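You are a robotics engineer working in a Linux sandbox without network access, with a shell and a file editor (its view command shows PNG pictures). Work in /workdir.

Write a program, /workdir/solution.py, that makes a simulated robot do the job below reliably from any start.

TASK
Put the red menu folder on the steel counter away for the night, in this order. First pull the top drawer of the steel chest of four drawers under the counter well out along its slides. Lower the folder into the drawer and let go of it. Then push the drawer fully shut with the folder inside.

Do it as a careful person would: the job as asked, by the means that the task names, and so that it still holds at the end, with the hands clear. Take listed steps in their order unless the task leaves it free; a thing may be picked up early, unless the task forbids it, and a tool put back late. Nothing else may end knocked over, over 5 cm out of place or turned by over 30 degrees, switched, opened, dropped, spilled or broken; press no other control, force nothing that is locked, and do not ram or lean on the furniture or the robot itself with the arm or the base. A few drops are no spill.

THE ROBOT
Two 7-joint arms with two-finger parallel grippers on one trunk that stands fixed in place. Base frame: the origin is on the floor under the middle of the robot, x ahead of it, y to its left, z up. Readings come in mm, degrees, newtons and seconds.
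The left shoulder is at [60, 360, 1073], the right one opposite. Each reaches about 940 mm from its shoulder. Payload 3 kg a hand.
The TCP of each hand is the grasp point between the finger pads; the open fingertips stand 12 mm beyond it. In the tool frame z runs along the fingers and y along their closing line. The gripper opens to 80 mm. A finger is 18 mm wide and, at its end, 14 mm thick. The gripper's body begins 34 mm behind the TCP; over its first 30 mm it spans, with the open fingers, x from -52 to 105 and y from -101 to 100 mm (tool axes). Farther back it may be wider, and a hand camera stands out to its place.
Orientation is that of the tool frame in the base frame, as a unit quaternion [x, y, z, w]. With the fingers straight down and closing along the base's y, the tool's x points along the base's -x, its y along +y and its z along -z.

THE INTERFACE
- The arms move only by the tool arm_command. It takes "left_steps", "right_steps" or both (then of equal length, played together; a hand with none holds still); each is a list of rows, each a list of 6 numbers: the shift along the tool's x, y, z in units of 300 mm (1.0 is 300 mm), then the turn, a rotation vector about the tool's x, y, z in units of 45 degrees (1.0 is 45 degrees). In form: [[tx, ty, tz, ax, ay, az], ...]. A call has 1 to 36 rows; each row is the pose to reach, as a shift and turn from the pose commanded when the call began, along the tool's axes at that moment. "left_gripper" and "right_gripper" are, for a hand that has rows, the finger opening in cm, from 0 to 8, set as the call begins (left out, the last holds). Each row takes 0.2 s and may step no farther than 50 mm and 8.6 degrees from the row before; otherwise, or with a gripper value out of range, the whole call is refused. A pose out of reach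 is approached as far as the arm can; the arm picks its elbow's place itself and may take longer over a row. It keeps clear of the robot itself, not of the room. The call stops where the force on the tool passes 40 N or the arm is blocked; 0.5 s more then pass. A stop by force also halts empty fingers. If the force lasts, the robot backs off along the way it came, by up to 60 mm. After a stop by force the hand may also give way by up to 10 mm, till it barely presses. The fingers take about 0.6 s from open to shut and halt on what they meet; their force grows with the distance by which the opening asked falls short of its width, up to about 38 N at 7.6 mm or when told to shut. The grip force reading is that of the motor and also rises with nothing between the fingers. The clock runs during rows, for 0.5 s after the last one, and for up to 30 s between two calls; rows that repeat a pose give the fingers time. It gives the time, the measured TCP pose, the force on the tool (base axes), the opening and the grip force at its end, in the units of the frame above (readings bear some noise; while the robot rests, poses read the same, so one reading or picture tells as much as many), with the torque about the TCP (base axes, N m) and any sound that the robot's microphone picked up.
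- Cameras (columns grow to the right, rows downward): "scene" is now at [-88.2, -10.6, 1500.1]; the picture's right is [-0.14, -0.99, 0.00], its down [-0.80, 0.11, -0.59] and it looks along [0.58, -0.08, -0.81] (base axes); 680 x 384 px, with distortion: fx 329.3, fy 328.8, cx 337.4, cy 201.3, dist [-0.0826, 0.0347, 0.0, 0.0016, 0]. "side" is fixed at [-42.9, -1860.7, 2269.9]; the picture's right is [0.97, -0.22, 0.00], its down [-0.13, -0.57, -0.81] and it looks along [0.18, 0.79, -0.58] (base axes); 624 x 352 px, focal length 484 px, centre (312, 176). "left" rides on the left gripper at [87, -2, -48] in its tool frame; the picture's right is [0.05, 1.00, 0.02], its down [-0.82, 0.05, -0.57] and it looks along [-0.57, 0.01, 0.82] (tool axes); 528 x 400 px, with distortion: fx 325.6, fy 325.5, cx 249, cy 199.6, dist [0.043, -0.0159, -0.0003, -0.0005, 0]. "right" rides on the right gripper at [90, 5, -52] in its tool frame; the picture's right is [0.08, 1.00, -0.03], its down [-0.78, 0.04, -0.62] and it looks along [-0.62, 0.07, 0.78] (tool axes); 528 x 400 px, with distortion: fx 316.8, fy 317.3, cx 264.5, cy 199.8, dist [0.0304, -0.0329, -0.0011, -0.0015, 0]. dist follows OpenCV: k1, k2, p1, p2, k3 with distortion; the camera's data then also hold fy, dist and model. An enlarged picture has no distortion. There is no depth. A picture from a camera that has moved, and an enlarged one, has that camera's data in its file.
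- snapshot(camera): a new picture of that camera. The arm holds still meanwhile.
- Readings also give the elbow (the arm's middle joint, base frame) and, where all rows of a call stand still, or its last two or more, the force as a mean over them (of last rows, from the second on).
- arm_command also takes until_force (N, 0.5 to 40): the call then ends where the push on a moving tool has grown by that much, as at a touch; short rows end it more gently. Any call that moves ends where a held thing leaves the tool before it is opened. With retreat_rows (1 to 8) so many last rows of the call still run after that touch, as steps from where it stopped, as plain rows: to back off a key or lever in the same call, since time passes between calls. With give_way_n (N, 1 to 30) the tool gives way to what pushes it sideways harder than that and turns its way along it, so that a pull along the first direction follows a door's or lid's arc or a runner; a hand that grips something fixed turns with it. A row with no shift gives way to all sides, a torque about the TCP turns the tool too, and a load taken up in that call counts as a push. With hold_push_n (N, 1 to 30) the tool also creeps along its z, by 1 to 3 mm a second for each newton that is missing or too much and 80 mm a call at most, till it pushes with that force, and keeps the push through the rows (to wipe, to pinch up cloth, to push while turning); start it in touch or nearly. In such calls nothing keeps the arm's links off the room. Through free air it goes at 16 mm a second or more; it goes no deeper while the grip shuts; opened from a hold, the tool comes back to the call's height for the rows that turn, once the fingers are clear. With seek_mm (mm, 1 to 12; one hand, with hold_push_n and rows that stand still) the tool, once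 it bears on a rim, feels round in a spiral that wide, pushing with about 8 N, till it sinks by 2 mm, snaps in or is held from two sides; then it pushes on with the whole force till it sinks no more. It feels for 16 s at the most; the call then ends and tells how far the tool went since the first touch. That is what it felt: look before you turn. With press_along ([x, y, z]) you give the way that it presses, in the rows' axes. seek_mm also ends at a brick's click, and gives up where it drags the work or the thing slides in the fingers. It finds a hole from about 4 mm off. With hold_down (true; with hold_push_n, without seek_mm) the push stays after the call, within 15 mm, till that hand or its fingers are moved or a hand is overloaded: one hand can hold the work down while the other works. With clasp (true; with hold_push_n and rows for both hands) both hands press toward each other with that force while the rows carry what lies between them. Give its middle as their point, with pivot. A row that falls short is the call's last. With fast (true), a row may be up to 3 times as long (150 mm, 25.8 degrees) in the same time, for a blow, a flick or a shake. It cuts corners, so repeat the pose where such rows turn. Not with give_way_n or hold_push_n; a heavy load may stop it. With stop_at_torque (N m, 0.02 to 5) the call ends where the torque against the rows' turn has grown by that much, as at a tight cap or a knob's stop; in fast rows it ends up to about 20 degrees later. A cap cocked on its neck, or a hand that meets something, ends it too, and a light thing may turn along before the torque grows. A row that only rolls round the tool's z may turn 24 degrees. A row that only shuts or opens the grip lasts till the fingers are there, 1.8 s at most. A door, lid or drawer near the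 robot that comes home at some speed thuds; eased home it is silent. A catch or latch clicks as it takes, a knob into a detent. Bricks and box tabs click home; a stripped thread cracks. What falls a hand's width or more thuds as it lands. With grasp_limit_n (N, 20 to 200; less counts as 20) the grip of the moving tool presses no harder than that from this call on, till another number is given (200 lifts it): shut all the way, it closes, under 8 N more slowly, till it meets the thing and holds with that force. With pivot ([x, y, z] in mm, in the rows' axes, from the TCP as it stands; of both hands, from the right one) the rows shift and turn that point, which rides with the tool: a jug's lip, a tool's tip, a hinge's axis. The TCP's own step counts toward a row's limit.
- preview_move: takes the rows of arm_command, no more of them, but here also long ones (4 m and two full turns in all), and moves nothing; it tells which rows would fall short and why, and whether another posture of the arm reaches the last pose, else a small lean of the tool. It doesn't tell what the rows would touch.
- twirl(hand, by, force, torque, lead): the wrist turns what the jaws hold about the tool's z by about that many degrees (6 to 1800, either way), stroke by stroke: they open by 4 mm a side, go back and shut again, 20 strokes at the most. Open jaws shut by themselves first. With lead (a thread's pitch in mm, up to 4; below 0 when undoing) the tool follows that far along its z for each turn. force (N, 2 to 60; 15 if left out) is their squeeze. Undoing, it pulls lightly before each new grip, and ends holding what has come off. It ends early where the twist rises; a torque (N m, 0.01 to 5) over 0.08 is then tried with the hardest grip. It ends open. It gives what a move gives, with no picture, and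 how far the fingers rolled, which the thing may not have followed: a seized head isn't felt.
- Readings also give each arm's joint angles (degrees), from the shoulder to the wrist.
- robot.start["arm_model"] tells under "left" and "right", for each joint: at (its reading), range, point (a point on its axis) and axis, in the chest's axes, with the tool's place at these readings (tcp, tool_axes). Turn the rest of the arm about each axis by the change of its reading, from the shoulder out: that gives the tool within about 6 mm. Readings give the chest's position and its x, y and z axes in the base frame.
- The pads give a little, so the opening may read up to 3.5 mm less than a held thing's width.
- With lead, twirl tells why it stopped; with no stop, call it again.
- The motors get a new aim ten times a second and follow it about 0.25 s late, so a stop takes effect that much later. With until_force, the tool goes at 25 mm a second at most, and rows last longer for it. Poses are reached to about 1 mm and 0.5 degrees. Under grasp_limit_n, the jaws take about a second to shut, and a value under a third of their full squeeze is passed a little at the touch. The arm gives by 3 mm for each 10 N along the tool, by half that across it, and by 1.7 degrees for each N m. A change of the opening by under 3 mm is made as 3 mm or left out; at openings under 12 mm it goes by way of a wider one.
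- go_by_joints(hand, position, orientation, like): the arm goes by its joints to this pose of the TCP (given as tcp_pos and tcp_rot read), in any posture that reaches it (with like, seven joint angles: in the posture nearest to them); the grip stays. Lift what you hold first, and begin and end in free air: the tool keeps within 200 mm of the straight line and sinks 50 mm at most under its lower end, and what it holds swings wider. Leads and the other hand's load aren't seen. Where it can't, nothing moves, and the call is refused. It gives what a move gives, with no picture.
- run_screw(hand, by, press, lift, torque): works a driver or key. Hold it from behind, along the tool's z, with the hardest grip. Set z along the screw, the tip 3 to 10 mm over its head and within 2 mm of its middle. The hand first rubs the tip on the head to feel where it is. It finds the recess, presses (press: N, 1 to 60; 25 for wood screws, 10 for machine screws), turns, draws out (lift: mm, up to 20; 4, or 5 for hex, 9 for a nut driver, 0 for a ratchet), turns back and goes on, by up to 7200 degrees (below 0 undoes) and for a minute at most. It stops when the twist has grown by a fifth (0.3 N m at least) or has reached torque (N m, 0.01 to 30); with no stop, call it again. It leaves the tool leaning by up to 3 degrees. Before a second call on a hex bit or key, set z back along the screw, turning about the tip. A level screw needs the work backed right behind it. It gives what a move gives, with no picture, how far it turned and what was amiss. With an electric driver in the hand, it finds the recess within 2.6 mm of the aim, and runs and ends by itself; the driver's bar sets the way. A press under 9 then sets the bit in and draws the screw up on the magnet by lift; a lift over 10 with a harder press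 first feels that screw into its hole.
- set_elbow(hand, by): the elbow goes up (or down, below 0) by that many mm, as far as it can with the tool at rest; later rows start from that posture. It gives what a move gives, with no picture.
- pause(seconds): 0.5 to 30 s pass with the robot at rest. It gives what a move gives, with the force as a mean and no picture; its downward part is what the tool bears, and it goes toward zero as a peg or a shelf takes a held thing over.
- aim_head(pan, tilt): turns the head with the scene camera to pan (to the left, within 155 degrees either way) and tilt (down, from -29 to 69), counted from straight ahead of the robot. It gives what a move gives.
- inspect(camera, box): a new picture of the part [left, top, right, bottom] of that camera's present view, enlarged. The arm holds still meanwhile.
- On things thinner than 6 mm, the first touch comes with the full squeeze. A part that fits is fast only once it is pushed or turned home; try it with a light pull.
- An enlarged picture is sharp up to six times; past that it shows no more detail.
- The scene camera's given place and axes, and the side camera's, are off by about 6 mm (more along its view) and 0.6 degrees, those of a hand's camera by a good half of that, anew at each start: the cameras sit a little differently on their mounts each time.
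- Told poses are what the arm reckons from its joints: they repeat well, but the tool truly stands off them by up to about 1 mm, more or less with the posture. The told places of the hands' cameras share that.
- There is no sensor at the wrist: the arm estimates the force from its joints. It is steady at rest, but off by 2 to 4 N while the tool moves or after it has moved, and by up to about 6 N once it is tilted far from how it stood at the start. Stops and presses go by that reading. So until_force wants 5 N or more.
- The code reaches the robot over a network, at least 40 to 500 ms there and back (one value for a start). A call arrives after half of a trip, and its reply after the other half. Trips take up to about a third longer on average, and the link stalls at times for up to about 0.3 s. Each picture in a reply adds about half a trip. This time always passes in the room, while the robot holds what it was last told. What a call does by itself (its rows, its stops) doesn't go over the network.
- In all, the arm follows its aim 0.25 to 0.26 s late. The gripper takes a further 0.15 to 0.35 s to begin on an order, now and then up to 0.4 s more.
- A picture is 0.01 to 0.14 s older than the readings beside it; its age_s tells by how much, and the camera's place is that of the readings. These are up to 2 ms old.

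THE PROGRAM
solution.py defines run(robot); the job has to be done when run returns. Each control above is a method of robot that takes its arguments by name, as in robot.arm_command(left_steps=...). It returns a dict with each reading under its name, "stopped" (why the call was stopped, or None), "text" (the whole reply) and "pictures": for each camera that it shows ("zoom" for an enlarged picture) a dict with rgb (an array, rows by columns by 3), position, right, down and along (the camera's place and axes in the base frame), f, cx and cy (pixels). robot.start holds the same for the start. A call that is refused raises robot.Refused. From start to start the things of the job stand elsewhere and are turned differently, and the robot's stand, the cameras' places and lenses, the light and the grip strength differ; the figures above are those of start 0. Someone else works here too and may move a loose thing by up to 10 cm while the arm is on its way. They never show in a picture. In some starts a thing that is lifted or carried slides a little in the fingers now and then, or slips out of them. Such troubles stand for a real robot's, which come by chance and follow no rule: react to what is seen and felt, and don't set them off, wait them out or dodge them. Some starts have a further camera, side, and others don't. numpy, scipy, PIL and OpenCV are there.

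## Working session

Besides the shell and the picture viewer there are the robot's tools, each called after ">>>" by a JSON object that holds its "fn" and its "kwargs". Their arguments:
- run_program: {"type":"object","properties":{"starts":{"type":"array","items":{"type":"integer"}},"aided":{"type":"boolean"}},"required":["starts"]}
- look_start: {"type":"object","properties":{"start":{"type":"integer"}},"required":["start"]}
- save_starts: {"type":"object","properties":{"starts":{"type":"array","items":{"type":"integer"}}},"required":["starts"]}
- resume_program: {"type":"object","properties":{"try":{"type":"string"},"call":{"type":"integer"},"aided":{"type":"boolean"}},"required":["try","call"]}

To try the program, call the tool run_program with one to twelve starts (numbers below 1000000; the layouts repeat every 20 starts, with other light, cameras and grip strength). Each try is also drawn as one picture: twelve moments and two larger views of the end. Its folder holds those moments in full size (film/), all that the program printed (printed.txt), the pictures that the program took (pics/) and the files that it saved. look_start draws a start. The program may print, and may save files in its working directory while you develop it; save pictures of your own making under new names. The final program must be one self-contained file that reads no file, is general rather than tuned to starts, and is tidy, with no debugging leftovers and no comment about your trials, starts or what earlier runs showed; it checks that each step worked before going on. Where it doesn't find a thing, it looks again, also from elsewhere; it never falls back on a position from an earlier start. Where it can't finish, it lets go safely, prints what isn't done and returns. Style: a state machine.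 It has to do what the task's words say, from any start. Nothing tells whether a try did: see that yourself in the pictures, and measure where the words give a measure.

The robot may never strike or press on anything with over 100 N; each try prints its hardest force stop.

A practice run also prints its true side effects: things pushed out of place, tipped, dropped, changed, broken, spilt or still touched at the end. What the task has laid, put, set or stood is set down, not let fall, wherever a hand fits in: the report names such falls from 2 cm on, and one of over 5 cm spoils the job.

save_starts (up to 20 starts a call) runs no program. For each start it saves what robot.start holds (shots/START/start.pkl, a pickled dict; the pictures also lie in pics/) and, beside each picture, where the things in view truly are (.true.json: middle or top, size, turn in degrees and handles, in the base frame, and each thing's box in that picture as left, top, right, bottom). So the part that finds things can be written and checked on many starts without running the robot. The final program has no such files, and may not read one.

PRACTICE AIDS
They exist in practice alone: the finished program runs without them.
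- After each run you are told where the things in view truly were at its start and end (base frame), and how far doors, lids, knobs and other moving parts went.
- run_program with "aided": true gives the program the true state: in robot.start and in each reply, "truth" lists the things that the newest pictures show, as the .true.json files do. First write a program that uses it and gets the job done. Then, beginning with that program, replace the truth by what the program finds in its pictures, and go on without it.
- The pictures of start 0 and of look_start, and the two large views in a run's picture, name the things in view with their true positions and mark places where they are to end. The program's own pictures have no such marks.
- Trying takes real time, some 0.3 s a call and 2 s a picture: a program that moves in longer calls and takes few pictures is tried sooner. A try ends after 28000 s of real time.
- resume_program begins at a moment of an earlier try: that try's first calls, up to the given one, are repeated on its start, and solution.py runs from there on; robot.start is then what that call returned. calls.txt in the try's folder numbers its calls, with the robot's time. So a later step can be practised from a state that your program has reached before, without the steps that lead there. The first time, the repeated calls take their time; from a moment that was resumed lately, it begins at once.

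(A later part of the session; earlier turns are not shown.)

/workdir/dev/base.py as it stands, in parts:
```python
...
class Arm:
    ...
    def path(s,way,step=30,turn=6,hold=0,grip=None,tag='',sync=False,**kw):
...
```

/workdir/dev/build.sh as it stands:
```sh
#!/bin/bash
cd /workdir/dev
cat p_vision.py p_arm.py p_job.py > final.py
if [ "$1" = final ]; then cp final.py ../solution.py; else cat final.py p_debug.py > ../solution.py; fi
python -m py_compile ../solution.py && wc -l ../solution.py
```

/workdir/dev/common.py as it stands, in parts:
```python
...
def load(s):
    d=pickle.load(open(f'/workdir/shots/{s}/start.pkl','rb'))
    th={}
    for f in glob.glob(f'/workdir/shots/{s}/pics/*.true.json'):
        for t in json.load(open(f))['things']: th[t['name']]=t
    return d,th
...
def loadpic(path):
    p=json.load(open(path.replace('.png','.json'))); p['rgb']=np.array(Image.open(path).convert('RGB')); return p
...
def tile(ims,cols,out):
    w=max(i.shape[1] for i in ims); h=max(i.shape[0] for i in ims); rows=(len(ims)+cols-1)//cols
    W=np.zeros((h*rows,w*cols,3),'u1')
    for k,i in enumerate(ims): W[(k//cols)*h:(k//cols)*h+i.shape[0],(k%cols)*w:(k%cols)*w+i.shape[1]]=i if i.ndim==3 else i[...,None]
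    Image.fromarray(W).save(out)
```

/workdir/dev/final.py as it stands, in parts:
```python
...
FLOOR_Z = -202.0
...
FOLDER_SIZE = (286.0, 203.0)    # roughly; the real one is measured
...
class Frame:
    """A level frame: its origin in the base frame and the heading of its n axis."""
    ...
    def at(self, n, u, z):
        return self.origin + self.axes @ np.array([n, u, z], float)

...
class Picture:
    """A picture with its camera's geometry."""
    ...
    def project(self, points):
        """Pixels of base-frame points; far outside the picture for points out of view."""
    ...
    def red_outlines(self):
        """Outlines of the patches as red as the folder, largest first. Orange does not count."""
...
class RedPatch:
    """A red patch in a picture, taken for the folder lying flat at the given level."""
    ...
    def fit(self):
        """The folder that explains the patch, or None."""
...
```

```bash
cd /workdir; for s in 2 3 23 15; do echo "== $s"; grep -A16 "STATE lower_folder" runs/032_start$s/log.txt | sed -e 's/q \[[^]]*\]//' | cut -c1-250 | head -14; grep -B4 "STATE lower_folder" runs/032_start$s/log.txt | sed -e 's/q \[[^]]*\]//' | cut -c1-250;  done; echo; sed -n '/STATE open_drawer/,$p' runs/032_start9/log.txt | head -70 | sed -e 's/q \[[^]]*\]//' | cut -c1-220
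```

```text
== 2
STATE lower_folder
   44 t88 R 23 [-242.1  -45.5  156.4] pitch 40 F [-1.2 -0.9  2.3] w 0.0 g 23.0   row 15 (right hand): the held thing left the tool; the commanded pose is n ['heard: thud'] | in tool [125. 107. 160.] tilt 89 foot -203 D399.4
STATE recover
   45 t90 R  4 [-198.2  -46.5  200.1] pitch 40 F [-2.2  1.4 -0.1] w 0.0 g 23.1     | in tool [124. 167. 157.] tilt 90 foot -203 D399.4
   46 go_by_joints   folder [-184.8 -170.9  -28.6] yaw -2 tilt 90 size [289.0, 206.0, 21.0] drawer 399.4
STATE take_stock
   47 snapshot {'camera': 'scene'}  folder [-184.8 -170.9  -28.6] yaw -2 tilt 90 size [289.0, 206.0, 21.0] drawer 399.4
  => seen opening 402 believed 401
STATE find_folder
   48 go_by_joints   folder [-184.8 -170.9  -28.6] yaw -2 tilt 90 size [289.0, 206.0, 21.0] drawer 399.4
   49 t98 R  5 [  25.9 -133.1  271. ] pitch 50 F [-1.1  1.4  0. ] w 79.9 g 0.1  {'right_gripper': 8.0}   
   50 snapshot {'camera': 'right'}  folder [-184.8 -170.9  -28.6] yaw -2 tilt 90 size [289.0, 206.0, 21.0] drawer 399.4
   51 t100 R  3 [ -62.8 -134.6  267.9] pitch 49 F [0.3 1.  0.5] w 79.9 g 0.1  {'right_gripper': 8.0}   
   52 snapshot {'camera': 'right'}  folder [-184.8 -170.9  -28.6] yaw -2 tilt 90 size [289.0, 206.0, 21.0] drawer 399.4
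   40 t78 R  8 [ -89.8 -129.8   10.5] pitch 0 F [-0.9  0.6  1.3] w 59.9 g 0.2  {'right_gripper': 6.0}   | in tool [  2.  -0. 170.] tilt 0 foot -1 D398.8
   41 t81 R  9 [ -20.9 -137.    10.4] pitch 0 F [-2.   0.4  2.1] w 59.9 g 0.1  {'until_force': 10.0}   | in tool [  0.  -0. 111.] tilt 0 foot -1 D398.8
   42 t83 R  4 [ -53.5 -132.5   10.6] pitch -0 F [0.9 2.4 0. ] w 59.9 g 0.2     | in tool [  2.   1. 144.] tilt 0 foot -1 D398.8
   43 t85 R  3 [ -53.4 -132.5   10.1] pitch -0 F [0.8 1.2 0.3] w 20.4 g 30.4  {'right_gripper': 0.0}   | in tool [  2.  -0. 143.] tilt 0 foot -1 D398.8
STATE lower_folder
== 3
STATE lower_folder
   45 t97 R 18 [-142.7  -81.6  -52.7] pitch 36 F [-1.7  0.4 -0.5] w 0.0 g 33.9   row 18 (right hand): the held thing left the tool; the commanded pose is n  | in tool [ 35.  90. 112.] tilt 0 foot -203 D401.8
STATE recover
   46 t99 R  9 [-142.5  -82.1  199.7] pitch 37 F [-0.9 -0.5 -2.3] w 0.0 g 34.1     | in tool [ 35. 292. 263.] tilt 0 foot -203 D401.8
   47 go_by_joints   folder [-105.8 -116.3 -191.6] yaw -18 tilt 0 size [284.0, 203.0, 21.0] drawer 401.8
STATE take_stock
   48 snapshot {'camera': 'scene'}  folder [-105.8 -116.3 -191.6] yaw -18 tilt 0 size [284.0, 203.0, 21.0] drawer 401.8
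  => seen opening 395 believed 400
STATE find_folder
   49 go_by_joints   folder [-105.8 -116.3 -191.6] yaw -18 tilt 0 size [284.0, 203.0, 21.0] drawer 401.8
   50 t109 R  5 [  20.8 -128.1  270.5] pitch 50 F [-1.5 -0.8 -1.1] w 79.8 g 0.1  {'right_gripper': 8.0}   
   51 snapshot {'camera': 'right'}  folder [-105.8 -116.3 -191.6] yaw -18 tilt 0 size [284.0, 203.0, 21.0] drawer 401.8
   52 t110 R  3 [ -68.3 -129.   268.9] pitch 50 F [-0.5 -0.6 -0.3] w 79.8 g 0.1  {'right_gripper': 8.0}   
   53 snapshot {'camera': 'right'}  folder [-105.8 -116.3 -191.6] yaw -18 tilt 0 size [284.0, 203.0, 21.0] drawer 401.8
   41 t86 R  8 [ -96.4 -151.8   10.2] pitch -0 F [-3.   0.   0.4] w 60.0 g 0.0  {'right_gripper': 6.0}   | in tool [  6.   0. 130.] tilt 0 foot 0 D403.3
   42 t89 R  9 [ -26.9 -150.5   10.4] pitch -0 F [-3.9 -1.9 -2.1] w 60.0 g 0.1  {'until_force': 10.0}   | in tool [ 3.  0. 67.] tilt 0 foot 0 D403.3
   43 t90 R  4 [ -59.4 -149.9   10.8] pitch 0 F [-1.3 -0.1 -1.5] w 60.0 g 0.1     | in tool [ 6.  0. 99.] tilt 0 foot 0 D403.3
   44 t92 R  3 [ -59.2 -150.1   11. ] pitch 0 F [-1.1 -0.3 -0.1] w 20.9 g 44.2  {'right_gripper': 0.0}   | in tool [ 6.  0. 99.] tilt 0 foot 0 D403.3
STATE lower_folder
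== 23
STATE lower_folder
   45 t101 R 18 [-149.9  -77.8  -16.2] pitch 38 F [-0.9  0.6  1.3] w 0.0 g 18.5   row 17 (right hand): the held thing left the tool; the commanded pose is n  | in tool [ 36. 133. 114.] tilt 0 foot -203 D394.7
STATE recover
   46 t103 R  8 [-150.4  -78.8  199.9] pitch 38 F [ 0.3 -0.9  0.8] w 0.0 g 17.9     | in tool [ 34. 302. 249.] tilt 0 foot -203 D394.7
   47 go_by_joints   folder [-141.7 -113.1 -191.6] yaw -17 tilt 0 size [284.0, 203.0, 21.0] drawer 394.7
STATE take_stock
   48 snapshot {'camera': 'scene'}  folder [-141.7 -113.1 -191.6] yaw -17 tilt 0 size [284.0, 203.0, 21.0] drawer 394.7
  => seen opening 399 believed 400
STATE close_drawer
   49 go_by_joints   folder [-141.7 -113.1 -191.6] yaw -17 tilt 0 size [284.0, 203.0, 21.0] drawer 394.7 opener [-150.  213.] 89
   50 t111 R  6 [-350.9   -0.5  -26.7] pitch 90 F [-0.4  1.1  0.7] w 63.7 g 0.2  {'right_gripper': 6.4}   D394.7
   51 t113 R  6 [-350.7   -1.4  -68.4] pitch 90 F [1.1 2.  1.6] w 63.7 g 0.0  {'until_force': 12.0}   D394.7
   52 t115 R  3 [-350.7   -1.5  -68.5] pitch 90 F [1.6 2.  2. ] w 23.1 g 24.9  {'right_gripper': 0.0}   D396.1
   53 t118 R 14 [-151.6   -2.2  -68.7] pitch 90 F [ 0.9 -3.4  0.8] w 23.1 g 24.4     D196.9
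   41 t90 R  8 [ -88.2 -146.1   10.4] pitch 0 F [-1.4 -0.4  1.4] w 60.1 g 0.0  {'right_gripper': 6.0}   | in tool [ -0.  -0. 125.] tilt 0 foot 0 D396.8
   42 t93 R  9 [ -17.9 -146.4   10.1] pitch 0 F [-0.7  0.2  2.3] w 60.1 g 0.0  {'until_force': 10.0}   | in tool [-2. -1. 67.] tilt 0 foot 0 D396.8
   43 t95 R  4 [ -49.8 -145.2   10.4] pitch -0 F [ 0.2 -1.5  1.9] w 60.1 g 0.0     | in tool [-0.  0. 99.] tilt 0 foot 0 D396.8
   44 t97 R  3 [ -49.7 -145.3   10.7] pitch -0 F [ 0.5 -2.   3.5] w 21.1 g 25.2  {'right_gripper': 0.0}   | in tool [-0.  1. 99.] tilt 0 foot 0 D396.8
STATE lower_folder
== 15
STATE lower_folder
   53 t103 R 23 [-179.5  -42.3   21.8] pitch 35 F [-0.3  1.8 -0.9] w 0.0 g 26.9   row 21 (right hand): the held thing left the tool; the commanded pose is n  | in tool [ 12. 145. 166.] tilt 0 foot -203 D397.6
STATE recover
   54 t105 R  7 [-179.7  -42.8  200.9] pitch 35 F [-1.3  0.8 -1.7] w 0.0 g 27.0     | in tool [ 11. 291. 269.] tilt 0 foot -203 D397.6
   55 go_by_joints   folder [-124.6  -55.2 -191.6] yaw -5 tilt 0 size [284.0, 209.0, 21.0] drawer 397.6
STATE take_stock
   56 snapshot {'camera': 'scene'}  folder [-124.6  -55.2 -191.6] yaw -5 tilt 0 size [284.0, 209.0, 21.0] drawer 397.6
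  => seen opening 403 believed 400
STATE find_folder
   57 go_by_joints   folder [-124.6  -55.2 -191.6] yaw -5 tilt 0 size [284.0, 209.0, 21.0] drawer 397.6
   58 t114 R  5 [  25.4 -132.1  270.9] pitch 50 F [-2.8  1.  -2.1] w 79.5 g 0.0  {'right_gripper': 8.0}   
   59 snapshot {'camera': 'right'}  folder [-124.6  -55.2 -191.6] yaw -5 tilt 0 size [284.0, 209.0, 21.0] drawer 397.6
   60 t116 R  3 [ -65.2 -129.4  270.5] pitch 50 F [-1.3  0.2 -0.1] w 79.5 g 0.1  {'right_gripper': 8.0}   
   61 snapshot {'camera': 'right'}  folder [-124.6  -55.2 -191.6] yaw -5 tilt 0 size [284.0, 209.0, 21.0] drawer 397.6
   49 t92 R  8 [ -96.  -121.7   11.1] pitch -0 F [-1.   0.8 -0.8] w 59.8 g 0.0  {'right_gripper': 6.0}   | in tool [ -1.  -0. 168.] tilt 0 foot 0 D399.6
   50 t95 R  9 [ -26.8 -122.2   11.1] pitch 0 F [-2.6  1.4 -2.5] w 59.8 g 0.1  {'until_force': 10.0}   | in tool [ -1.  -0. 108.] tilt 0 foot 0 D399.6
   51 t96 R  4 [ -59.8 -123.    11.8] pitch 0 F [-1.8  0.8 -2.6] w 59.8 g 0.0     | in tool [ -1.   0. 141.] tilt 0 foot 0 D399.6
   52 t98 R  3 [ -59.9 -123.1   11.9] pitch 0 F [-1.4  0.7 -2.9] w 21.2 g 37.2  {'right_gripper': 0.0}   | in tool [ -1.   0. 141.] tilt 0 foot 0 D399.6
STATE lower_folder

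STATE open_drawer
   10 t21 R  6 [ -96.8  -17.7 -122.6] pitch 14 F [-2.  -1.3 -0.6] w 45.9 g 0.0  {'right_gripper': 4.6}   D61.3
   11 t23 R  4 [ -64.   -17.2 -132. ] pitch 14 F [-3.1 -0.3  0.1] w 45.9 g 0.0  {'until_force': 15.0}   D61.3
   12 t25 R  3 [ -63.7  -17.2 -131. ] pitch 14 F [-2.2 -1.2  3. ] w 11.8 g 22.7  {'give_way_n': 3.0, 'right_gripper': 0.0}   D61.2
   13 t27 R  6 [ -79.2  -17.2 -130.9] pitch 16 F [-0.5  0.9  3.6] w 11.8 g 23.1     D76.5
   14 t30 R 10 [-198.7  -17.4 -129.1] pitch 32 F [-2.2  3.5  1.4] w 11.8 g 23.1     D195.3
   15 t33 R  3 [-198.5  -17.4 -129.1] pitch 32 F [-1.9 -0.4 -0.9] w 45.9 g 0.0  {'right_gripper': 4.6}   D195.1
   16 t35 R  8 [-284.3  -19.4  -30. ] pitch 40 F [-2.3  0.1 -0.9] w 45.9 g 0.1     D195.1
   17 t38 R 12 [-149.5  -17.3  -24.8] pitch 90 F [-0.5 -0.6  0.5] w 63.6 g 0.0  {'right_gripper': 6.4}   D195.1
   18 t41 R  6 [-149.6  -18.1  -66.9] pitch 90 F [-1.  -1.4  0.8] w 63.6 g 0.1  {'until_force': 12.0}   D195.1
   19 t43 R  3 [-149.2  -17.9  -67.1] pitch 90 F [-0.5 -1.   1.1] w 22.9 g 23.0  {'right_gripper': 0.0}   D195.1
   20 t46 R 11 [-300.4  -17.9  -67.1] pitch 90 F [1.3 1.7 2.4] w 22.9 g 23.4     D346.1
   21 t49 R  3 [-300.5  -17.9  -67.1] pitch 90 F [ 0.3 -1.4 -0.1] w 64.4 g 0.0  {'right_gripper': 6.4}   D346.2
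   22 t51 R  8 [-179.   -18.2  130.2] pitch 90 F [-1.2 -0.7  0.9] w 64.4 g 0.1     D346.2
   23 go_by_joints   folder [ 212.1 -134.7   11.4] yaw 15 tilt 0 size [279.0, 206.0, 22.0] drawer 346.2
  => frame err [  4.7 -17.4   0.9] yaw err 0.13 opening 351.09698423141884
STATE take_stock
   24 snapshot {'camera': 'scene'}  folder [ 212.1 -134.7   11.4] yaw 15 tilt 0 size [279.0, 206.0, 22.0] drawer 346.2
  => seen opening 344 believed 351
STATE find_folder
   25 go_by_joints   folder [ 212.1 -134.7   11.4] yaw 15 tilt 0 size [279.0, 206.0, 22.0] drawer 346.2
   26 t62 R  7 [ 102.9 -119.2  272. ] pitch 50 F [-0.7 -0.8 -0.7] w 79.9 g 0.0  {'right_gripper': 8.0}   
   27 snapshot {'camera': 'right'}  folder [ 212.1 -134.7   11.4] yaw 15 tilt 0 size [279.0, 206.0, 22.0] drawer 346.2
  => folder [ 217.7 -133.5] yaw 15.4 size 276.1 202.4
STATE slide_folder
   28 t64 R  6 [ 185.3 -158.1  111.6] pitch 75 F [-1.3 -1.1  0.9] w 79.9 g 0.1     
   29 snapshot {'camera': 'right'}  folder [ 212.1 -134.7   11.4] yaw 15 tilt 0 size [279.0, 206.0, 22.0] drawer 346.2
   30 t66 R  2 [ 185.8 -160.3   46.6] pitch 75 F [-1.6 -1.6  1.1] w 79.9 g 0.1     
   31 t70 R 14 [ 186.  -159.6   36.3] pitch 75 F [-2.1 -0.6  0.5] w 79.9 g 0.1  {'until_force': 6.0} row 11 (right hand): the force on the tool changed by as much as was asked  
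   32 t71 R  3 [ 186.1 -159.4   36.3] pitch 75 F [-3.8 -3.5 11.3] w 79.9 g 0.0  {'hold_push_n': 10.0}   
   33 t78 R 32 [  38.1 -164.8   36.1] pitch 75 F [ 1.6 -2.1  9. ] w 79.9 g 0.0  {'hold_push_n': 10.0}   
   34 t80 R  3 [  36.1 -165.2  132.4] pitch 75 F [-0.9 -0.7  0.2] w 79.9 g 0.0     
STATE find_folder
   35 t82 R  5 [ -53.1 -139.2  271.4] pitch 50 F [-0.8  0.2  0. ] w 79.9 g 0.1  {'right_gripper': 8.0}   
   36 snapshot {'camera': 'right'}  folder [  68.9 -143.9   11.4] yaw 3 tilt 0 size [279.0, 206.0, 22.0] drawer 346.2
  => folder [  74.3 -143.2] yaw 3.2 size 276.3 202.1
STATE take_folder
   37 t84 R  4 [ -95.4 -153.6  270.1] pitch 70 F [-0.3 -1.5 -0.1] w 79.9 g 0.1     | in tool [ 64.  -9. 300.] tilt 0 foot 0 D346.2
   38 go_by_joints   folder [  68.9 -143.9   11.4] yaw 3 tilt 0 size [279.0, 206.0, 22.0] drawer 346.2
   39 snapshot {'camera': 'right'}  folder [  68.9 -143.9   11.4] yaw 3 tilt 0 size [279.0, 206.0, 22.0] drawer 346.2
   40 t92 R  8 [ -93.7 -152.1   12. ] pitch 0 F [-3.  -1.2  1.3] w 59.9 g 0.0  {'right_gripper': 6.0}   | in tool [  1.   0. 163.] tilt 0 foot 0 D346.2
   41 t96 R  9 [ -25.1 -149.4   11. ] pitch -0 F [-3.4 -1.3  0.2] w 59.9 g 0.0  {'until_force': 10.0}   | in tool [  1.  -0. 105.] tilt 0 foot 0 D346.2
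   42 t98 R  4 [ -56.  -150.3   11.2] pitch -0 F [-2.8 -0.5  0.2] w 59.9 g 0.0     | in tool [  2.   0. 136.] tilt 0 foot 0 D346.2
   43 t100 R  3 [ -56.  -150.    11.7] pitch -0 F [-2.8 -0.5  2.3] w 21.8 g 22.6  {'right_gripper': 0.0}   | in tool [  2.   1. 136.] tilt 0 foot 0 D346.2
STATE lower_folder
   44 t105 R 22 [-115.9  -58.6  -29.6] pitch 32 F [-1.4 -0.3 -1.7] w 21.8 g 22.7     | in tool [  1.   1. 137.] tilt 33 foot -189 D346.2
   45 t108 R  9 [-96.  -58.8 -66.3] pitch 27 F [-2.3 -0.3 -2.2] w 21.8 g 22.8  {'until_force': 15.0}   | in tool [  1.   1. 137.] tilt 27 foot -203 D346.2
STATE release_folder
   46 t110 R  3 [-95.7 -58.9 -66.5] pitch 26 F [-3.  -0.1 -1.6] w 79.9 g 0.0  {'right_gripper': 8.0}   | in tool [  2.  16. 136.] tilt 21 foot -203 D346.2
   47 t116 R 22 [ -97.8  -58.4 -159.2] pitch 60 F [-1.8 -0.4  1. ] w 79.9 g 0.0     | in tool [  2. -82.  84.] tilt 0 foot -203 D346.2
   48 t119 R 11 [-127.8  -58.4 -159.1] pitch 60 F [-0.9 -0.3  0.2] w 79.9 g 0.1     | in tool [   2. -108.   99.] tilt 0 foot -203 D346.2
   49 t121 R  8 [-128.6  -59.1   91.1] pitch 70 F [-1.1 -0.5 -0.2] w 79.9 g 0.0     | in tool [  3. -38. 315.] tilt 0 foot -203 D346.2
   50 go_by_joints   folder [  15.2  -59.9 -191.6] yaw 0 tilt 0 size [279.0, 206.0, 22.0] drawer 346.2
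STATE take_stock
   51 snapshot {'camera': 'scene'}  folder [  15.2  -59.9 -191.6] yaw 0 tilt 0 size [279.0, 206.0, 22.0] drawer 346.2
  => seen opening 344 believed 351
STATE find_folder
   52 go_by_joints   folder [  15.2  -59.9 -191.6] yaw 0 tilt 0 size [279.0, 206.0, 22.0] drawer 346.2
   53 t130 R  5 [  29.6 -148.2  271.1] pitch 50 F [-1.  -1.  -0.9] w 79.9 g 0.0  {'right_gripper': 8.0}   
   54 snapshot {'camera': 'right'}  folder [  15.2  -59.9 -191.6] yaw 0 tilt 0 size [279.0, 206.0, 22.0] drawer 346.2
   55 t133 R  3 [ -59.  -147.2  270.2] pitch 50 F [-1.2 -0.7  0.5] w 79.9 g 0.0  {'right_gripper': 8.0}   
   56 snapshot {'camera': 'right'}  folder [  15.2  -59.9 -191.6] yaw 0 tilt 0 size [279.0, 206.0, 22.0] drawer 346.2
   57 t135 R  5 [  90.  -237.1  269.6] pitch 50 F [-0.9 -0.5  0.1] w 79.9 g 0.0  {'right_gripper': 8.0}   
   58 snapshot {'camera': 'right'}  folder [  15.2  -59.9 -191.6] yaw 0 tilt 0 size [279.0, 206.0, 22.0] drawer 346.2
   59 t138 R  4 [  90.5 -117.1  271.3] pitch 50 F [-2.  -0.5 -0.8] w 79.9 g 0.0  {'right_gripper': 8.0}   
   60 snapshot {'camera': 'right'}  folder [  15.2  -59.9 -191.6] yaw 0 tilt 0 size [279.0, 206.0, 22.0] drawer 346.2
STATE recover
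   61 t141 R  7 [ -95.1 -117.7  271.1] pitch 50 F [-0.7 -0.6  0.3] w 79.9 g 0.0     | in tool [-214.  -59.  424.] tilt 0 foot -203 D346.2
   62 go_by_joints   folder [  15.2  -59.9 -191.6] yaw 0 tilt 0 size [279.0, 206.0, 22.0] drawer 346.2
STATE take_stock
```

```bash
cd /workdir; cat > solution.py <<'E'
def run(robot):
    robot.pause(seconds=2)
E
for r in 024_start2 024_start23 029_start2 029_start49 013_start3 013_start9; do echo $r $(tail -1 runs/$r/calls.txt); done; for r in 013_start3 013_start9 018_start9 019_start9 021_start9 022_start9 026_start9 027_start9 028_start9; do echo $r; grep -h "left the tool" runs/$r/log.txt | sed -e 's/q \[[^]]*\]//; s/(right hand).*pose is n//' | cut -c1-220; done
```

```text
024_start2 50 105.6 s arm_command
024_start23 45 101.2 s arm_command
029_start2 56 105.6 s pause
029_start49 50 132.0 s pause
013_start3 45 96.2 s arm_command
013_start9 44 104.5 s arm_command
013_start3
   45 t96 R 21 [-116.3  -42.3   -5.1] pitch 75 F [-1.2 -0.5  0.7] w 0.0   stopped in row 21 ow the measured one 
013_start9
   44 t104 R 23 [-153.6  -43.4  124.9] pitch 66 F [-1.4 -0.7 -0.2] w 0.0   stopped in row 20 ow the measured one ['heard: thud']
018_start9
   10 t147 R 19 [-197.9 -101.8  194.5] pitch 42 F [-1.2 -0.5 -0.2] w 0.0   row 11  ['heard: thud'] | in tool [-14. 215. 233.] tilt 27 foot -203 D361.8
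019_start9
    4 t120 R 23 [-274.1 -114.   188.7] pitch 37 F [-1.6 -1.9  0.5] w 0.0   row 13  ['heard: thud'] | in tool [-131.  177.  227.] tilt 42 foot -197 D361.0
021_start9
    4 t103 R 22 [-163.   -39.   140.2] pitch 65 F [-1.5 -1.1 -0.6] w 0.0   row 19  ['heard: thud'] | in tool [ 21. 112. 307.] tilt 1 foot -200 D363.6
022_start9
    6 t114 R 21 [-251.3  -40.6   59.9] pitch 35 F [-1.  -1.1 -0.5] w 0.0   row 20  ['heard: thud'] | in tool [ 35. 126. 242.] tilt 3 foot -201 D368.9
026_start9
    6 t109 R 28 [-213.   -86.4  190.2] pitch 50 F [-1.8 -1.1 -0.1] w 0.0   row 10  ['heard: thud'] | in tool [-38. 131. 361.] tilt 5 foot -195 D363.5
027_start9
    7 t111 R 28 [-215.9  -75.7  184.4] pitch 47 F [-1.2 -1.2 -0.1] w 0.0 g 18.1   row 9 o ['heard: thud'] | in tool [ 42. 140. 181.] tilt 45 foot -158 D358.2
028_start9
   11 t141 R 36 [-203.8  -66.6  180.7] pitch 52 F [-0.6  0.   1. ] w 0.0 g 18.1   row 31  ['heard: thud'] | in tool [-120.  158.  244.] tilt 30 foot -201 D360.3
```

View /workdir/runs/032_start2/film.png

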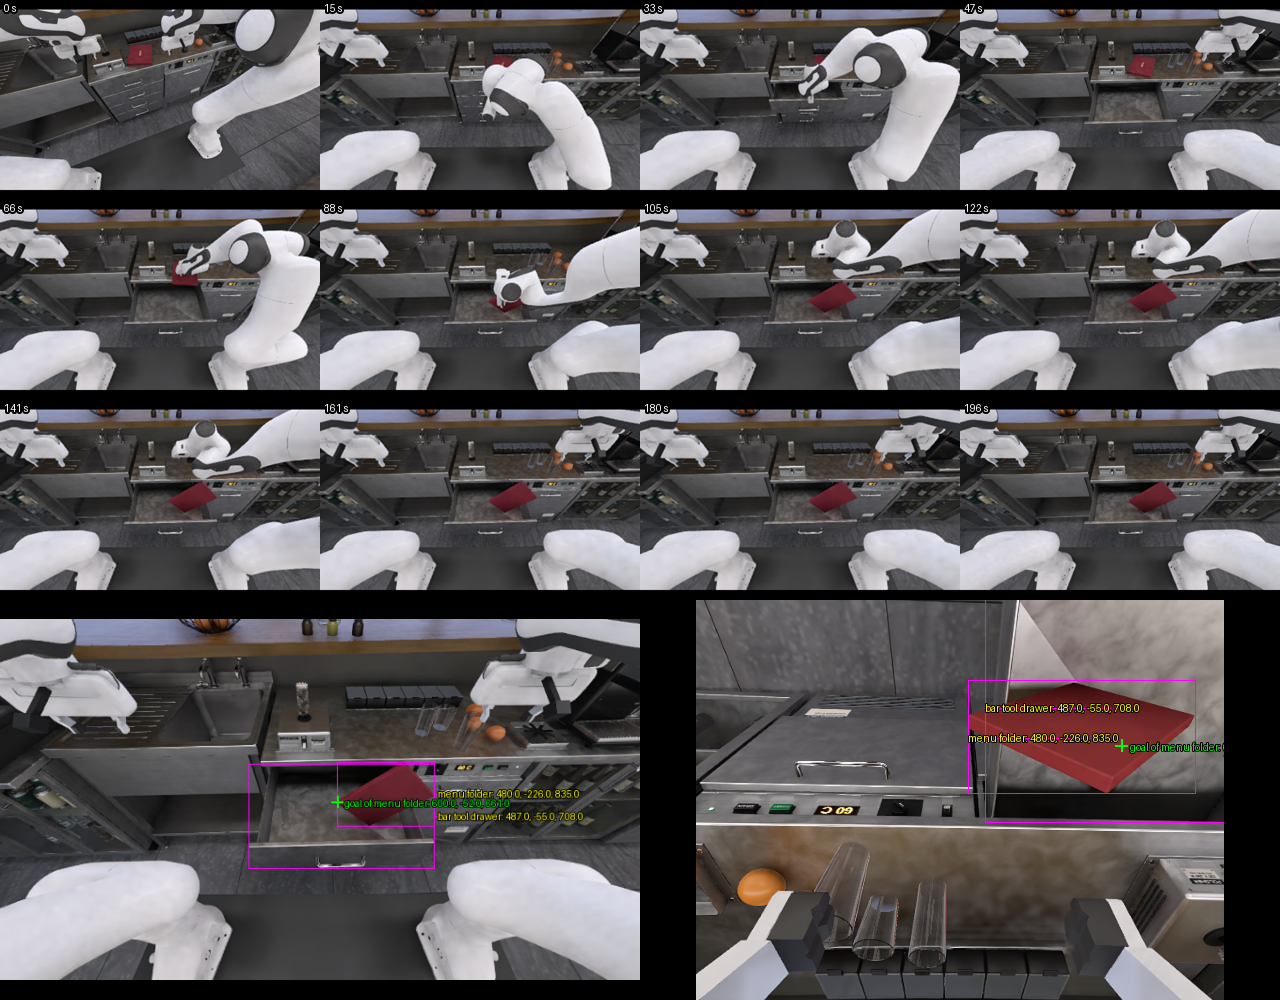

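>>> {"fn": "resume_program", "kwargs": {"try": "029_start49", "call": 50}}

```text
start 49: the program ran to its end; ended at 135 s after 1 calls; force stops 0; side effects: menu folder was dropped, not set down; menu folder was let fall 16 cm into its place; picture: runs/033_start49/film.png
truly, at the start (base frame, mm): bar tool drawer middle [758.0, -123.0, 702.0], slid to 61.3 (shut 0.0, open 484.0); menu folder middle [701.0, -254.0, 869.0], turned 152.0 degrees; highball glass middle [469.0, -293.0, 931.0], turned -130.0 degrees; tumbler middle [547.0, -430.0, 911.0], turned 95.0 degrees; polishing brush middle [854.0, -35.0, 1032.0], turned to 0.0 degrees (shut 0.0, open 360.0); vinegar bottle middle [909.0, -415.0, 1209.0], turned 27.0 degrees; beer glass middle [374.0, -427.0, 933.0], turned 65.0 degrees; polisher's switch middle [763.0, 51.0, 901.0], turned to -0.0 degrees (shut 0.0, open 50.0); lid of the cherry well middle [823.0, -498.0, 921.0], turned to -0.0 degrees (shut 0.0, open 95.0); lid of the olive well middle [891.0, -425.0, 921.0], turned to -0.0 degrees (shut 0.0, open 95.0); olive middle [875.0, -432.0, 873.0], turned 91.0 degrees; olive oil bottle middle [992.0, -342.0, 1209.0], turned 27.0 degrees; lid of the onion well middle [754.0, -571.0, 921.0], turned to -0.0 degrees (shut 0.0, open 95.0); glasswasher power switch middle [408.0, -313.0, 765.0], turned to 50.0 degrees (shut 0.0, open 50.0); cherry middle [848.0, -512.0, 873.0], turned -61.0 degrees; olive middle [914.0, -438.0, 873.0], turned -155.0 degrees
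truly, at the end (base frame, mm): bar tool drawer middle [543.0, 78.0, 702.0], slid to 356.4 (shut 0.0, open 484.0); menu folder middle [444.0, 2.0, 666.0], turned 139.0 degrees; bar tool drawer top [625.0, 1.0, 655.0], turned -133.0 degrees; highball glass middle [469.0, -293.0, 931.0], turned -130.0 degrees; polisher's switch middle [763.0, 51.0, 901.0], turned to -0.0 degrees (shut 0.0, open 50.0)
truly, parts that move: bar tool drawer slides from 0 (shut) to 484 (open) mm: 61.3 at the start, 61.3 to 359 on the way, 356.4 at the end; polishing brush turns from 0 (shut) to 360 (open) degrees: 0 at the start, 0 to 0 on the way, 0 at the end; polisher's switch turns from 0 (shut) to 50 (open) degrees: -0 at the start, -0 to -0 on the way, -0 at the end; lid of the cherry well turns from 0 (shut) to 95 (open) degrees: -0 at the start, -0 to -0 on the way, -0 at the end; lid of the olive well turns from 0 (shut) to 95 (open) degrees: -0 at the start, -0 to -0 on the way, -0 at the end; lid of the onion well turns from 0 (shut) to 95 (open) degrees: -0 at the start, -0 to -0 on the way, -0 at the end; glasswasher power switch turns from 0 (shut) to 50 (open) degrees: 50 at the start, 50 to 50 on the way, 50 at the end; glasswasher programme dial turns from 0 (shut) to 90 (open) degrees: -0 at the start, -0 to -0 on the way, -0 at the end
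```

>>> {"fn": "resume_program", "kwargs": {"try": "024_start23", "call": 45}}

```text
start 23: the program ran to its end; ended at 104 s after 1 calls; force stops 0; side effects: menu folder was dropped, not set down; menu folder was let fall 9 cm into its place; picture: runs/034_start23/film.png
truly, at the start (base frame, mm): bar tool drawer middle [854.0, 28.0, 704.0], slid to 31.9 (shut 0.0, open 484.0); menu folder middle [921.0, -130.0, 870.0], turned 109.0 degrees; polishing brush middle [820.0, 155.0, 1034.0], turned to 0.0 degrees (shut 0.0, open 360.0); polisher's switch middle [695.0, 141.0, 903.0], turned to -0.0 degrees (shut 0.0, open 50.0); highball glass middle [769.0, -337.0, 932.0], turned -65.0 degrees
truly, at the end (base frame, mm): bar tool drawer middle [489.0, -14.0, 704.0], slid to 399.0 (shut 0.0, open 484.0); menu folder middle [503.0, -117.0, 668.0], turned 94.0 degrees; bar tool drawer top [602.0, -1.0, 657.0], turned -84.0 degrees; polisher's switch middle [695.0, 141.0, 903.0], turned to -0.0 degrees (shut 0.0, open 50.0); highball glass middle [769.0, -337.0, 932.0], turned -65.0 degrees; polishing brush middle [820.0, 155.0, 1034.0], turned to 0.0 degrees (shut 0.0, open 360.0); bottle opener middle [484.0, 199.0, 659.0], turned -84.0 degrees; glasswasher programme dial middle [759.0, -464.0, 760.0], turned to -0.0 degrees (shut 0.0, open 90.0)
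truly, parts that move: bar tool drawer slides from 0 (shut) to 484 (open) mm: 31.9 at the start, 31.9 to 399 on the way, 399 at the end; polishing brush turns from 0 (shut) to 360 (open) degrees: 0 at the start, 0 to 0 on the way, 0 at the end; polisher's switch turns from 0 (shut) to 50 (open) degrees: -0 at the start, -0 to -0 on the way, -0 at the end; glasswasher power switch turns from 0 (shut) to 50 (open) degrees: 50 at the start, 50 to 50 on the way, 50 at the end; glasswasher programme dial turns from 0 (shut) to 90 (open) degrees: -0 at the start, -0 to -0 on the way, -0 at the end; coaster drawer slides from 0 (shut) to 484 (open) mm: 0 at the start, 0 to 0 on the way, 0 at the end; lid of the olive well turns from 0 (shut) to 95 (open) degrees: -0 at the start, -0 to -0 on the way, -0 at the end; lid of the cherry well turns from 0 (shut) to 95 (open) degrees: -0 at the start, -0 to -0 on the way, -0 at the end
```

```bash
cd /workdir/dev; ./build.sh; ls ../runs/032_start9/pics | grep scene | head -20 | tr '\n' ' '; cat > /tmp/v.py <<'E'
import sys,glob; sys.path.insert(0,'/workdir/dev')
from final import *
from common import load,frame as tf,loadpic,tile
ims=[]
for s in (3,9,15,23):
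    d,th=load(s); o,F=tf(th); fr=Frame(o,np.degrees(np.arctan2(F[1,0],F[0,0])))
    f=sorted(glob.glob(f'/workdir/runs/032_start{s}/pics/*scene.png'))[3]; p=Picture(loadpic(f)); im=p.rgb.astype('u1').copy()
    for ol in p.red_outlines()[:3]:
        r=RedPatch(p,ol,fr,FLOOR_Z); print(s,f[-14:],r.area/np.prod(FOLDER_SIZE),r.fit()); im[ol[:,1],ol[:,0]]=(0,255,0)
    c=p.project(fr.at(-100,0,-150)[None])[0].astype(int); ims.append(cv2.resize(im[c[1]-80:c[1]+80,c[0]-120:c[0]+120],None,fx=2.5,fy=2.5))
tile(ims,2,'/tmp/v.png')
E
python /tmp/v.py
```

```text
872 ../solution.py
000_scene.json 000_scene.png 005_scene.json 005_scene.png 032_scene.json 032_scene.png 068_scene.json 068_scene.png 082_scene.json 082_scene.png 096_scene.json 096_scene.png 109_scene.json 109_scene.png 123_scene.json 123_scene.png 136_scene.json 136_scene.png 149_scene.json 149_scene.png 3 /064_scene.png 1.1251897903628592 None
9 /068_scene.png 0.9307727054648693 None
15 /071_scene.png 0.8978559214804869 None
23 /064_scene.png 0.967112704325302 Folder(n=np.float64(-143.83768520678697), u=np.float64(-116.46494330269437), yaw=np.float64(-16.79482812654779), depth=np.float64(191.18998048041217), breadth=np.float64(278.6927022380673))
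23 /064_scene.png 0.10392338540367217 None
```

View /tmp/v.png

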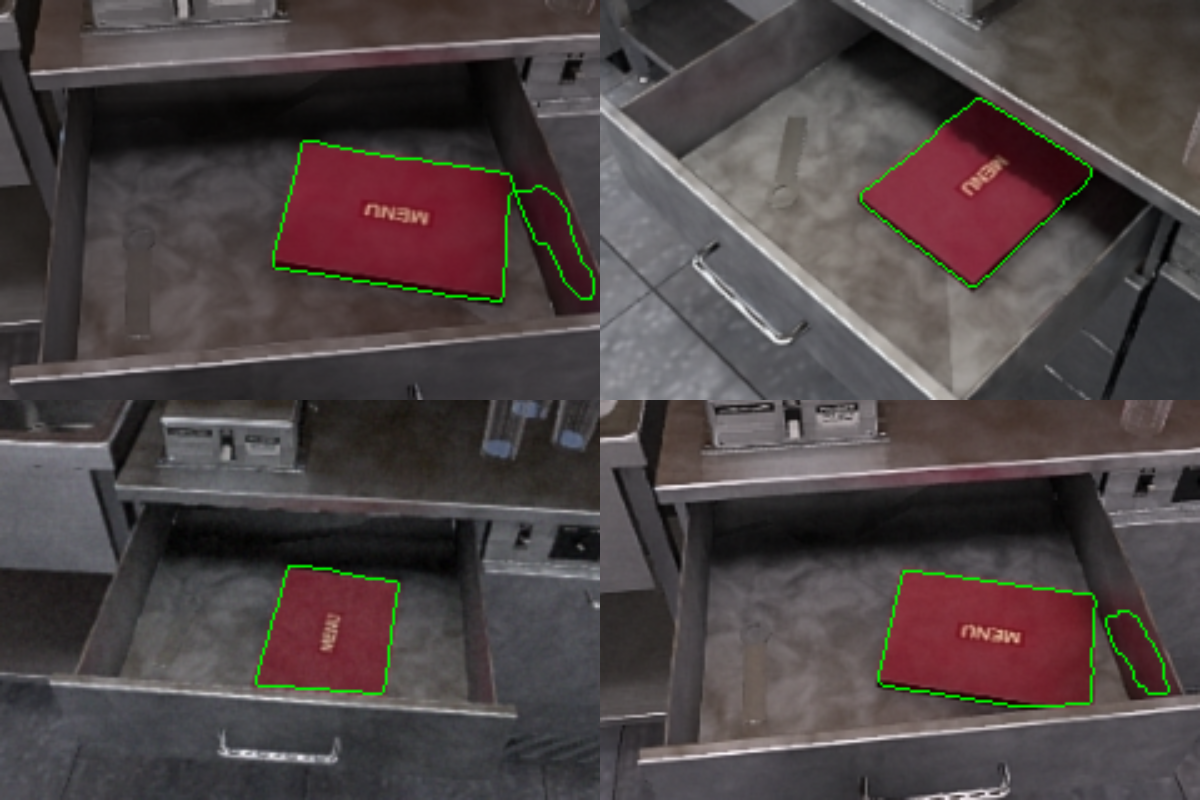

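```bash
cd /workdir/dev; ./build.sh; echo "MAX_SETBACKS = 0" >> ../solution.py
```

```text
872 ../solution.py
```

>>> {"fn": "run_program", "kwargs": {"starts": [43,40,6,22,35,42], "aided": true}}

```text
start 43: the program ran to its end; ended at 138 s after 64 calls; force stops 0; side effects: none; picture: runs/035_start43/film.png
truly, at the start (base frame, mm): bar tool drawer middle [854.0, 28.0, 704.0], slid to 31.9 (shut 0.0, open 484.0); menu folder middle [921.0, -130.0, 870.0], turned 109.0 degrees; polishing brush middle [820.0, 155.0, 1034.0], turned to 0.0 degrees (shut 0.0, open 360.0); polisher's switch middle [695.0, 141.0, 903.0], turned to -0.0 degrees (shut 0.0, open 50.0); highball glass middle [769.0, -337.0, 932.0], turned -65.0 degrees; glasswasher power switch middle [743.0, -365.0, 767.0], turned to 50.0 degrees (shut 0.0, open 50.0); beer glass middle [843.0, -505.0, 935.0], turned 106.0 degrees
truly, at the end (base frame, mm): bar tool drawer middle [488.0, -14.0, 704.0], slid to 399.9 (shut 0.0, open 484.0); menu folder middle [620.0, -71.0, 668.0], turned 95.0 degrees; bar tool drawer top [601.0, -1.0, 657.0], turned -84.0 degrees
truly, parts that move: bar tool drawer slides from 0 (shut) to 484 (open) mm: 31.9 at the start, 31.9 to 400.2 on the way, 399.9 at the end; polishing brush turns from 0 (shut) to 360 (open) degrees: 0 at the start, 0 to 0 on the way, 0 at the end; polisher's switch turns from 0 (shut) to 50 (open) degrees: -0 at the start, -0 to -0 on the way, -0 at the end; glasswasher power switch turns from 0 (shut) to 50 (open) degrees: 50 at the start, 50 to 50 on the way, 50 at the end; glasswasher programme dial turns from 0 (shut) to 90 (open) degrees: -0 at the start, -0 to -0 on the way, -0 at the end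; coaster drawer slides from 0 (shut) to 484 (open) mm: 0 at the start, 0 to 0 on the way, 0 at the end; lid of the olive well turns from 0 (shut) to 95 (open) degrees: -0 at the start, -0 to -0 on the way, -0 at the end; lid of the cherry well turns from 0 (shut) to 95 (open) degrees: -0 at the start, -0 to -0 on the way, -0 at the end
Setback in lower_folder: the folder has slipped
Not done: the folder does not lie in the drawer.
Not done: the drawer is not shut with the folder inside.

start 40: the program ran to its end; ended at 161 s after 71 calls; force stops 0; side effects: none; picture: runs/035_start40/film.png
truly, at the start (base frame, mm): bar tool drawer middle [827.0, 85.0, 704.0], slid to 26.9 (shut 0.0, open 484.0); menu folder middle [761.0, -19.0, 871.0], turned 5.0 degrees; highball glass middle [736.0, -253.0, 933.0], turned -79.0 degrees; tumbler middle [820.0, -296.0, 913.0], turned 130.0 degrees; polisher's switch middle [667.0, 203.0, 903.0], turned to -0.0 degrees (shut 0.0, open 50.0); polishing brush middle [792.0, 213.0, 1034.0], turned to 0.0 degrees (shut 0.0, open 360.0); beer glass middle [762.0, -413.0, 935.0], turned 77.0 degrees; glasswasher power switch middle [698.0, -304.0, 767.0], turned to 50.0 degrees (shut 0.0, open 50.0); glasswasher programme dial middle [711.0, -404.0, 760.0], turned to -0.0 degrees (shut 0.0, open 90.0); orange middle [805.0, -548.0, 895.0], turned 104.0 degrees
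truly, at the end (base frame, mm): bar tool drawer middle [854.0, 87.0, 704.0], slid to -0.0 (shut 0.0, open 484.0); menu folder middle [1044.0, 64.0, 668.0], turned 5.0 degrees
truly, parts that move: bar tool drawer slides from 0 (shut) to 484 (open) mm: 26.9 at the start, -0 to 395.7 on the way, -0 at the end; polisher's switch turns from 0 (shut) to 50 (open) degrees: -0 at the start, -0 to -0 on the way, -0 at the end; polishing brush turns from 0 (shut) to 360 (open) degrees: 0 at the start, 0 to 0 on the way, 0 at the end; glasswasher power switch turns from 0 (shut) to 50 (open) degrees: 50 at the start, 50 to 50 on the way, 50 at the end; glasswasher programme dial turns from 0 (shut) to 90 (open) degrees: -0 at the start, -0 to -0 on the way, -0 at the end; coaster drawer slides from 0 (shut) to 484 (open) mm: 0 at the start, 0 to 0 on the way, 0 at the end; lid of the olive well turns from 0 (shut) to 95 (open) degrees: -0 at the start, -0 to -0 on the way, -0 at the end; lid of the cherry well turns from 0 (shut) to 95 (open) degrees: -0 at the start, -0 to -0 on the way, -0 at the end

start 6: the program ran to its end; ended at 165 s after 71 calls; force stops 0; side effects: none; picture: runs/035_start6/film.png
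truly, at the start (base frame, mm): bar tool drawer middle [856.0, -131.0, 714.0], slid to 29.8 (shut 0.0, open 484.0); menu folder middle [848.0, -262.0, 880.0], turned 177.0 degrees; polisher's switch middle [720.0, 11.0, 913.0], turned to -0.0 degrees (shut 0.0, open 50.0); polishing brush middle [845.0, 0.0, 1044.0], turned to 0.0 degrees (shut 0.0, open 360.0); highball glass middle [769.0, -511.0, 942.0], turned -172.0 degrees; beer glass middle [798.0, -612.0, 945.0], turned 129.0 degrees; glasswasher power switch middle [668.0, -495.0, 777.0], turned to 50.0 degrees (shut 0.0, open 50.0)
truly, at the end (base frame, mm): bar tool drawer middle [886.0, -133.0, 714.0], slid to -0.0 (shut 0.0, open 484.0); menu folder middle [1051.0, -190.0, 678.0], turned 174.0 degrees
truly, parts that move: bar tool drawer slides from 0 (shut) to 484 (open) mm: 29.8 at the start, -0 to 399.3 on the way, -0 at the end; polisher's switch turns from 0 (shut) to 50 (open) degrees: -0 at the start, -0 to -0 on the way, -0 at the end; polishing brush turns from 0 (shut) to 360 (open) degrees: 0 at the start, 0 to 0 on the way, 0 at the end; glasswasher power switch turns from 0 (shut) to 50 (open) degrees: 50 at the start, 50 to 50 on the way, 50 at the end; glasswasher programme dial turns from 0 (shut) to 90 (open) degrees: -0 at the start, -0 to -0 on the way, -0 at the end; coaster drawer slides from 0 (shut) to 484 (open) mm: 0 at the start, 0 to 0 on the way, 0 at the end; lid of the olive well turns from 0 (shut) to 95 (open) degrees: -0 at the start, -0 to -0 on the way, -0 at the end; lid of the cherry well turns from 0 (shut) to 95 (open) degrees: -0 at the start, -0 to -0 on the way, -0 at the end

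start 22: the program ran to its end; ended at 157 s after 71 calls; force stops 0; side effects: none; picture: runs/035_start22/film.png
truly, at the start (base frame, mm): bar tool drawer middle [886.0, -46.0, 708.0], slid to 0.0 (shut 0.0, open 484.0); menu folder middle [859.0, -192.0, 874.0], turned -18.0 degrees
truly, at the end (base frame, mm): bar tool drawer middle [886.0, -46.0, 708.0], slid to 0.0 (shut 0.0, open 484.0); menu folder middle [1060.0, -90.0, 671.0], turned 0.0 degrees
truly, parts that move: bar tool drawer slides from 0 (shut) to 484 (open) mm: 0 at the start, 0 to 398.5 on the way, 0 at the end; polisher's switch turns from 0 (shut) to 50 (open) degrees: -0 at the start, -0 to -0 on the way, -0 at the end; polishing brush turns from 0 (shut) to 360 (open) degrees: 0 at the start, 0 to 0 on the way, 0 at the end; glasswasher power switch turns from 0 (shut) to 50 (open) degrees: 50 at the start, 50 to 50 on the way, 50 at the end; glasswasher programme dial turns from 0 (shut) to 90 (open) degrees: -0 at the start, -0 to -0 on the way, -0 at the end; coaster drawer slides from 0 (shut) to 484 (open) mm: 0 at the start, 0 to 0 on the way, 0 at the end; cloth drawer slides from 0 (shut) to 484 (open) mm: 0 at the start, 0 to 0 on the way, 0 at the end; lid of the olive well turns from 0 (shut) to 95 (open) degrees: -0 at the start, -0 to -0 on the way, -0 at the end

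start 35: the program ran to its end; ended at 92 s after 46 calls; force stops 0; side effects: none; picture: runs/035_start35/film.png
truly, at the start (base frame, mm): bar tool drawer middle [992.0, -11.0, 701.0], slid to 0.0 (shut 0.0, open 484.0); menu folder middle [895.0, -156.0, 868.0], turned -19.0 degrees; polisher's switch middle [827.0, 134.0, 900.0], turned to -0.0 degrees (shut 0.0, open 50.0); highball glass middle [890.0, -327.0, 930.0], turned -143.0 degrees; glasswasher power switch middle [773.0, -371.0, 764.0], turned to 50.0 degrees (shut 0.0, open 50.0); polishing brush middle [952.0, 123.0, 1031.0], turned to 0.0 degrees (shut 0.0, open 360.0)
truly, at the end (base frame, mm): bar tool drawer middle [599.0, 24.0, 701.0], slid to 394.3 (shut 0.0, open 484.0); menu folder middle [718.0, -48.0, 665.0], turned -5.0 degrees; bar tool drawer top [712.0, 14.0, 654.0], turned -95.0 degrees
truly, parts that move: bar tool drawer slides from 0 (shut) to 484 (open) mm: 0 at the start, 0 to 398.3 on the way, 394.3 at the end; polisher's switch turns from 0 (shut) to 50 (open) degrees: -0 at the start, -0 to -0 on the way, -0 at the end; glasswasher power switch turns from 0 (shut) to 50 (open) degrees: 50 at the start, 50 to 50 on the way, 50 at the end; polishing brush turns from 0 (shut) to 360 (open) degrees: 0 at the start, 0 to 0 on the way, 0 at the end; glasswasher programme dial turns from 0 (shut) to 90 (open) degrees: -0 at the start, -0 to -0 on the way, -0 at the end; coaster drawer slides from 0 (shut) to 484 (open) mm: 0 at the start, 0 to 0 on the way, 0 at the end; cloth drawer slides from 0 (shut) to 484 (open) mm: 0 at the start, 0 to 0 on the way, 0 at the end; lid of the olive well turns from 0 (shut) to 95 (open) degrees: -0 at the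 start, -0 to -0 on the way, -0 at the end
Setback in lower_folder: the right hand was stopped: stopped in row 23 (right hand): the held thing left the tool; the commanded pose is now the measured one
Not done: the folder does not lie in the drawer.
Not done: the drawer is not shut with the folder inside.

start 42: the program ran to its end; ended at 159 s after 71 calls; force stops 1, the hardest at 40 N; side effects: none; picture: runs/035_start42/film.png
truly, at the start (base frame, mm): bar tool drawer middle [886.0, -46.0, 708.0], slid to 0.0 (shut 0.0, open 484.0); menu folder middle [859.0, -192.0, 874.0], turned -18.0 degrees; polisher's switch middle [707.0, 80.0, 906.0], turned to -0.0 degrees (shut 0.0, open 50.0); polishing brush middle [832.0, 82.0, 1037.0], turned to 0.0 degrees (shut 0.0, open 360.0); beer glass middle [746.0, -599.0, 939.0], turned 152.0 degrees; highball glass middle [842.0, -452.0, 936.0], turned -147.0 degrees; glasswasher power switch middle [708.0, -428.0, 771.0], turned to 50.0 degrees (shut 0.0, open 50.0); glasswasher programme dial middle [715.0, -528.0, 764.0], turned to -0.0 degrees (shut 0.0, open 90.0)
truly, at the end (base frame, mm): bar tool drawer middle [886.0, -46.0, 708.0], slid to 0.0 (shut 0.0, open 484.0); menu folder middle [1062.0, -88.0, 671.0], turned 1.0 degrees
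truly, parts that move: bar tool drawer slides from 0 (shut) to 484 (open) mm: 0 at the start, 0 to 401.1 on the way, 0 at the end; polisher's switch turns from 0 (shut) to 50 (open) degrees: -0 at the start, -0 to -0 on the way, -0 at the end; polishing brush turns from 0 (shut) to 360 (open) degrees: 0 at the start, 0 to 0 on the way, 0 at the end; glasswasher power switch turns from 0 (shut) to 50 (open) degrees: 50 at the start, 50 to 50 on the way, 50 at the end; glasswasher programme dial turns from 0 (shut) to 90 (open) degrees: -0 at the start, -0 to -0 on the way, -0 at the end; coaster drawer slides from 0 (shut) to 484 (open) mm: 0 at the start, 0 to 0 on the way, 0 at the end; cloth drawer slides from 0 (shut) to 484 (open) mm: 0 at the start, 0 to 0 on the way, 0 at the end; lid of the olive well turns from 0 (shut) to 95 (open) degrees: -0 at the start, -0 to -0 on the way, -0 at the end
```

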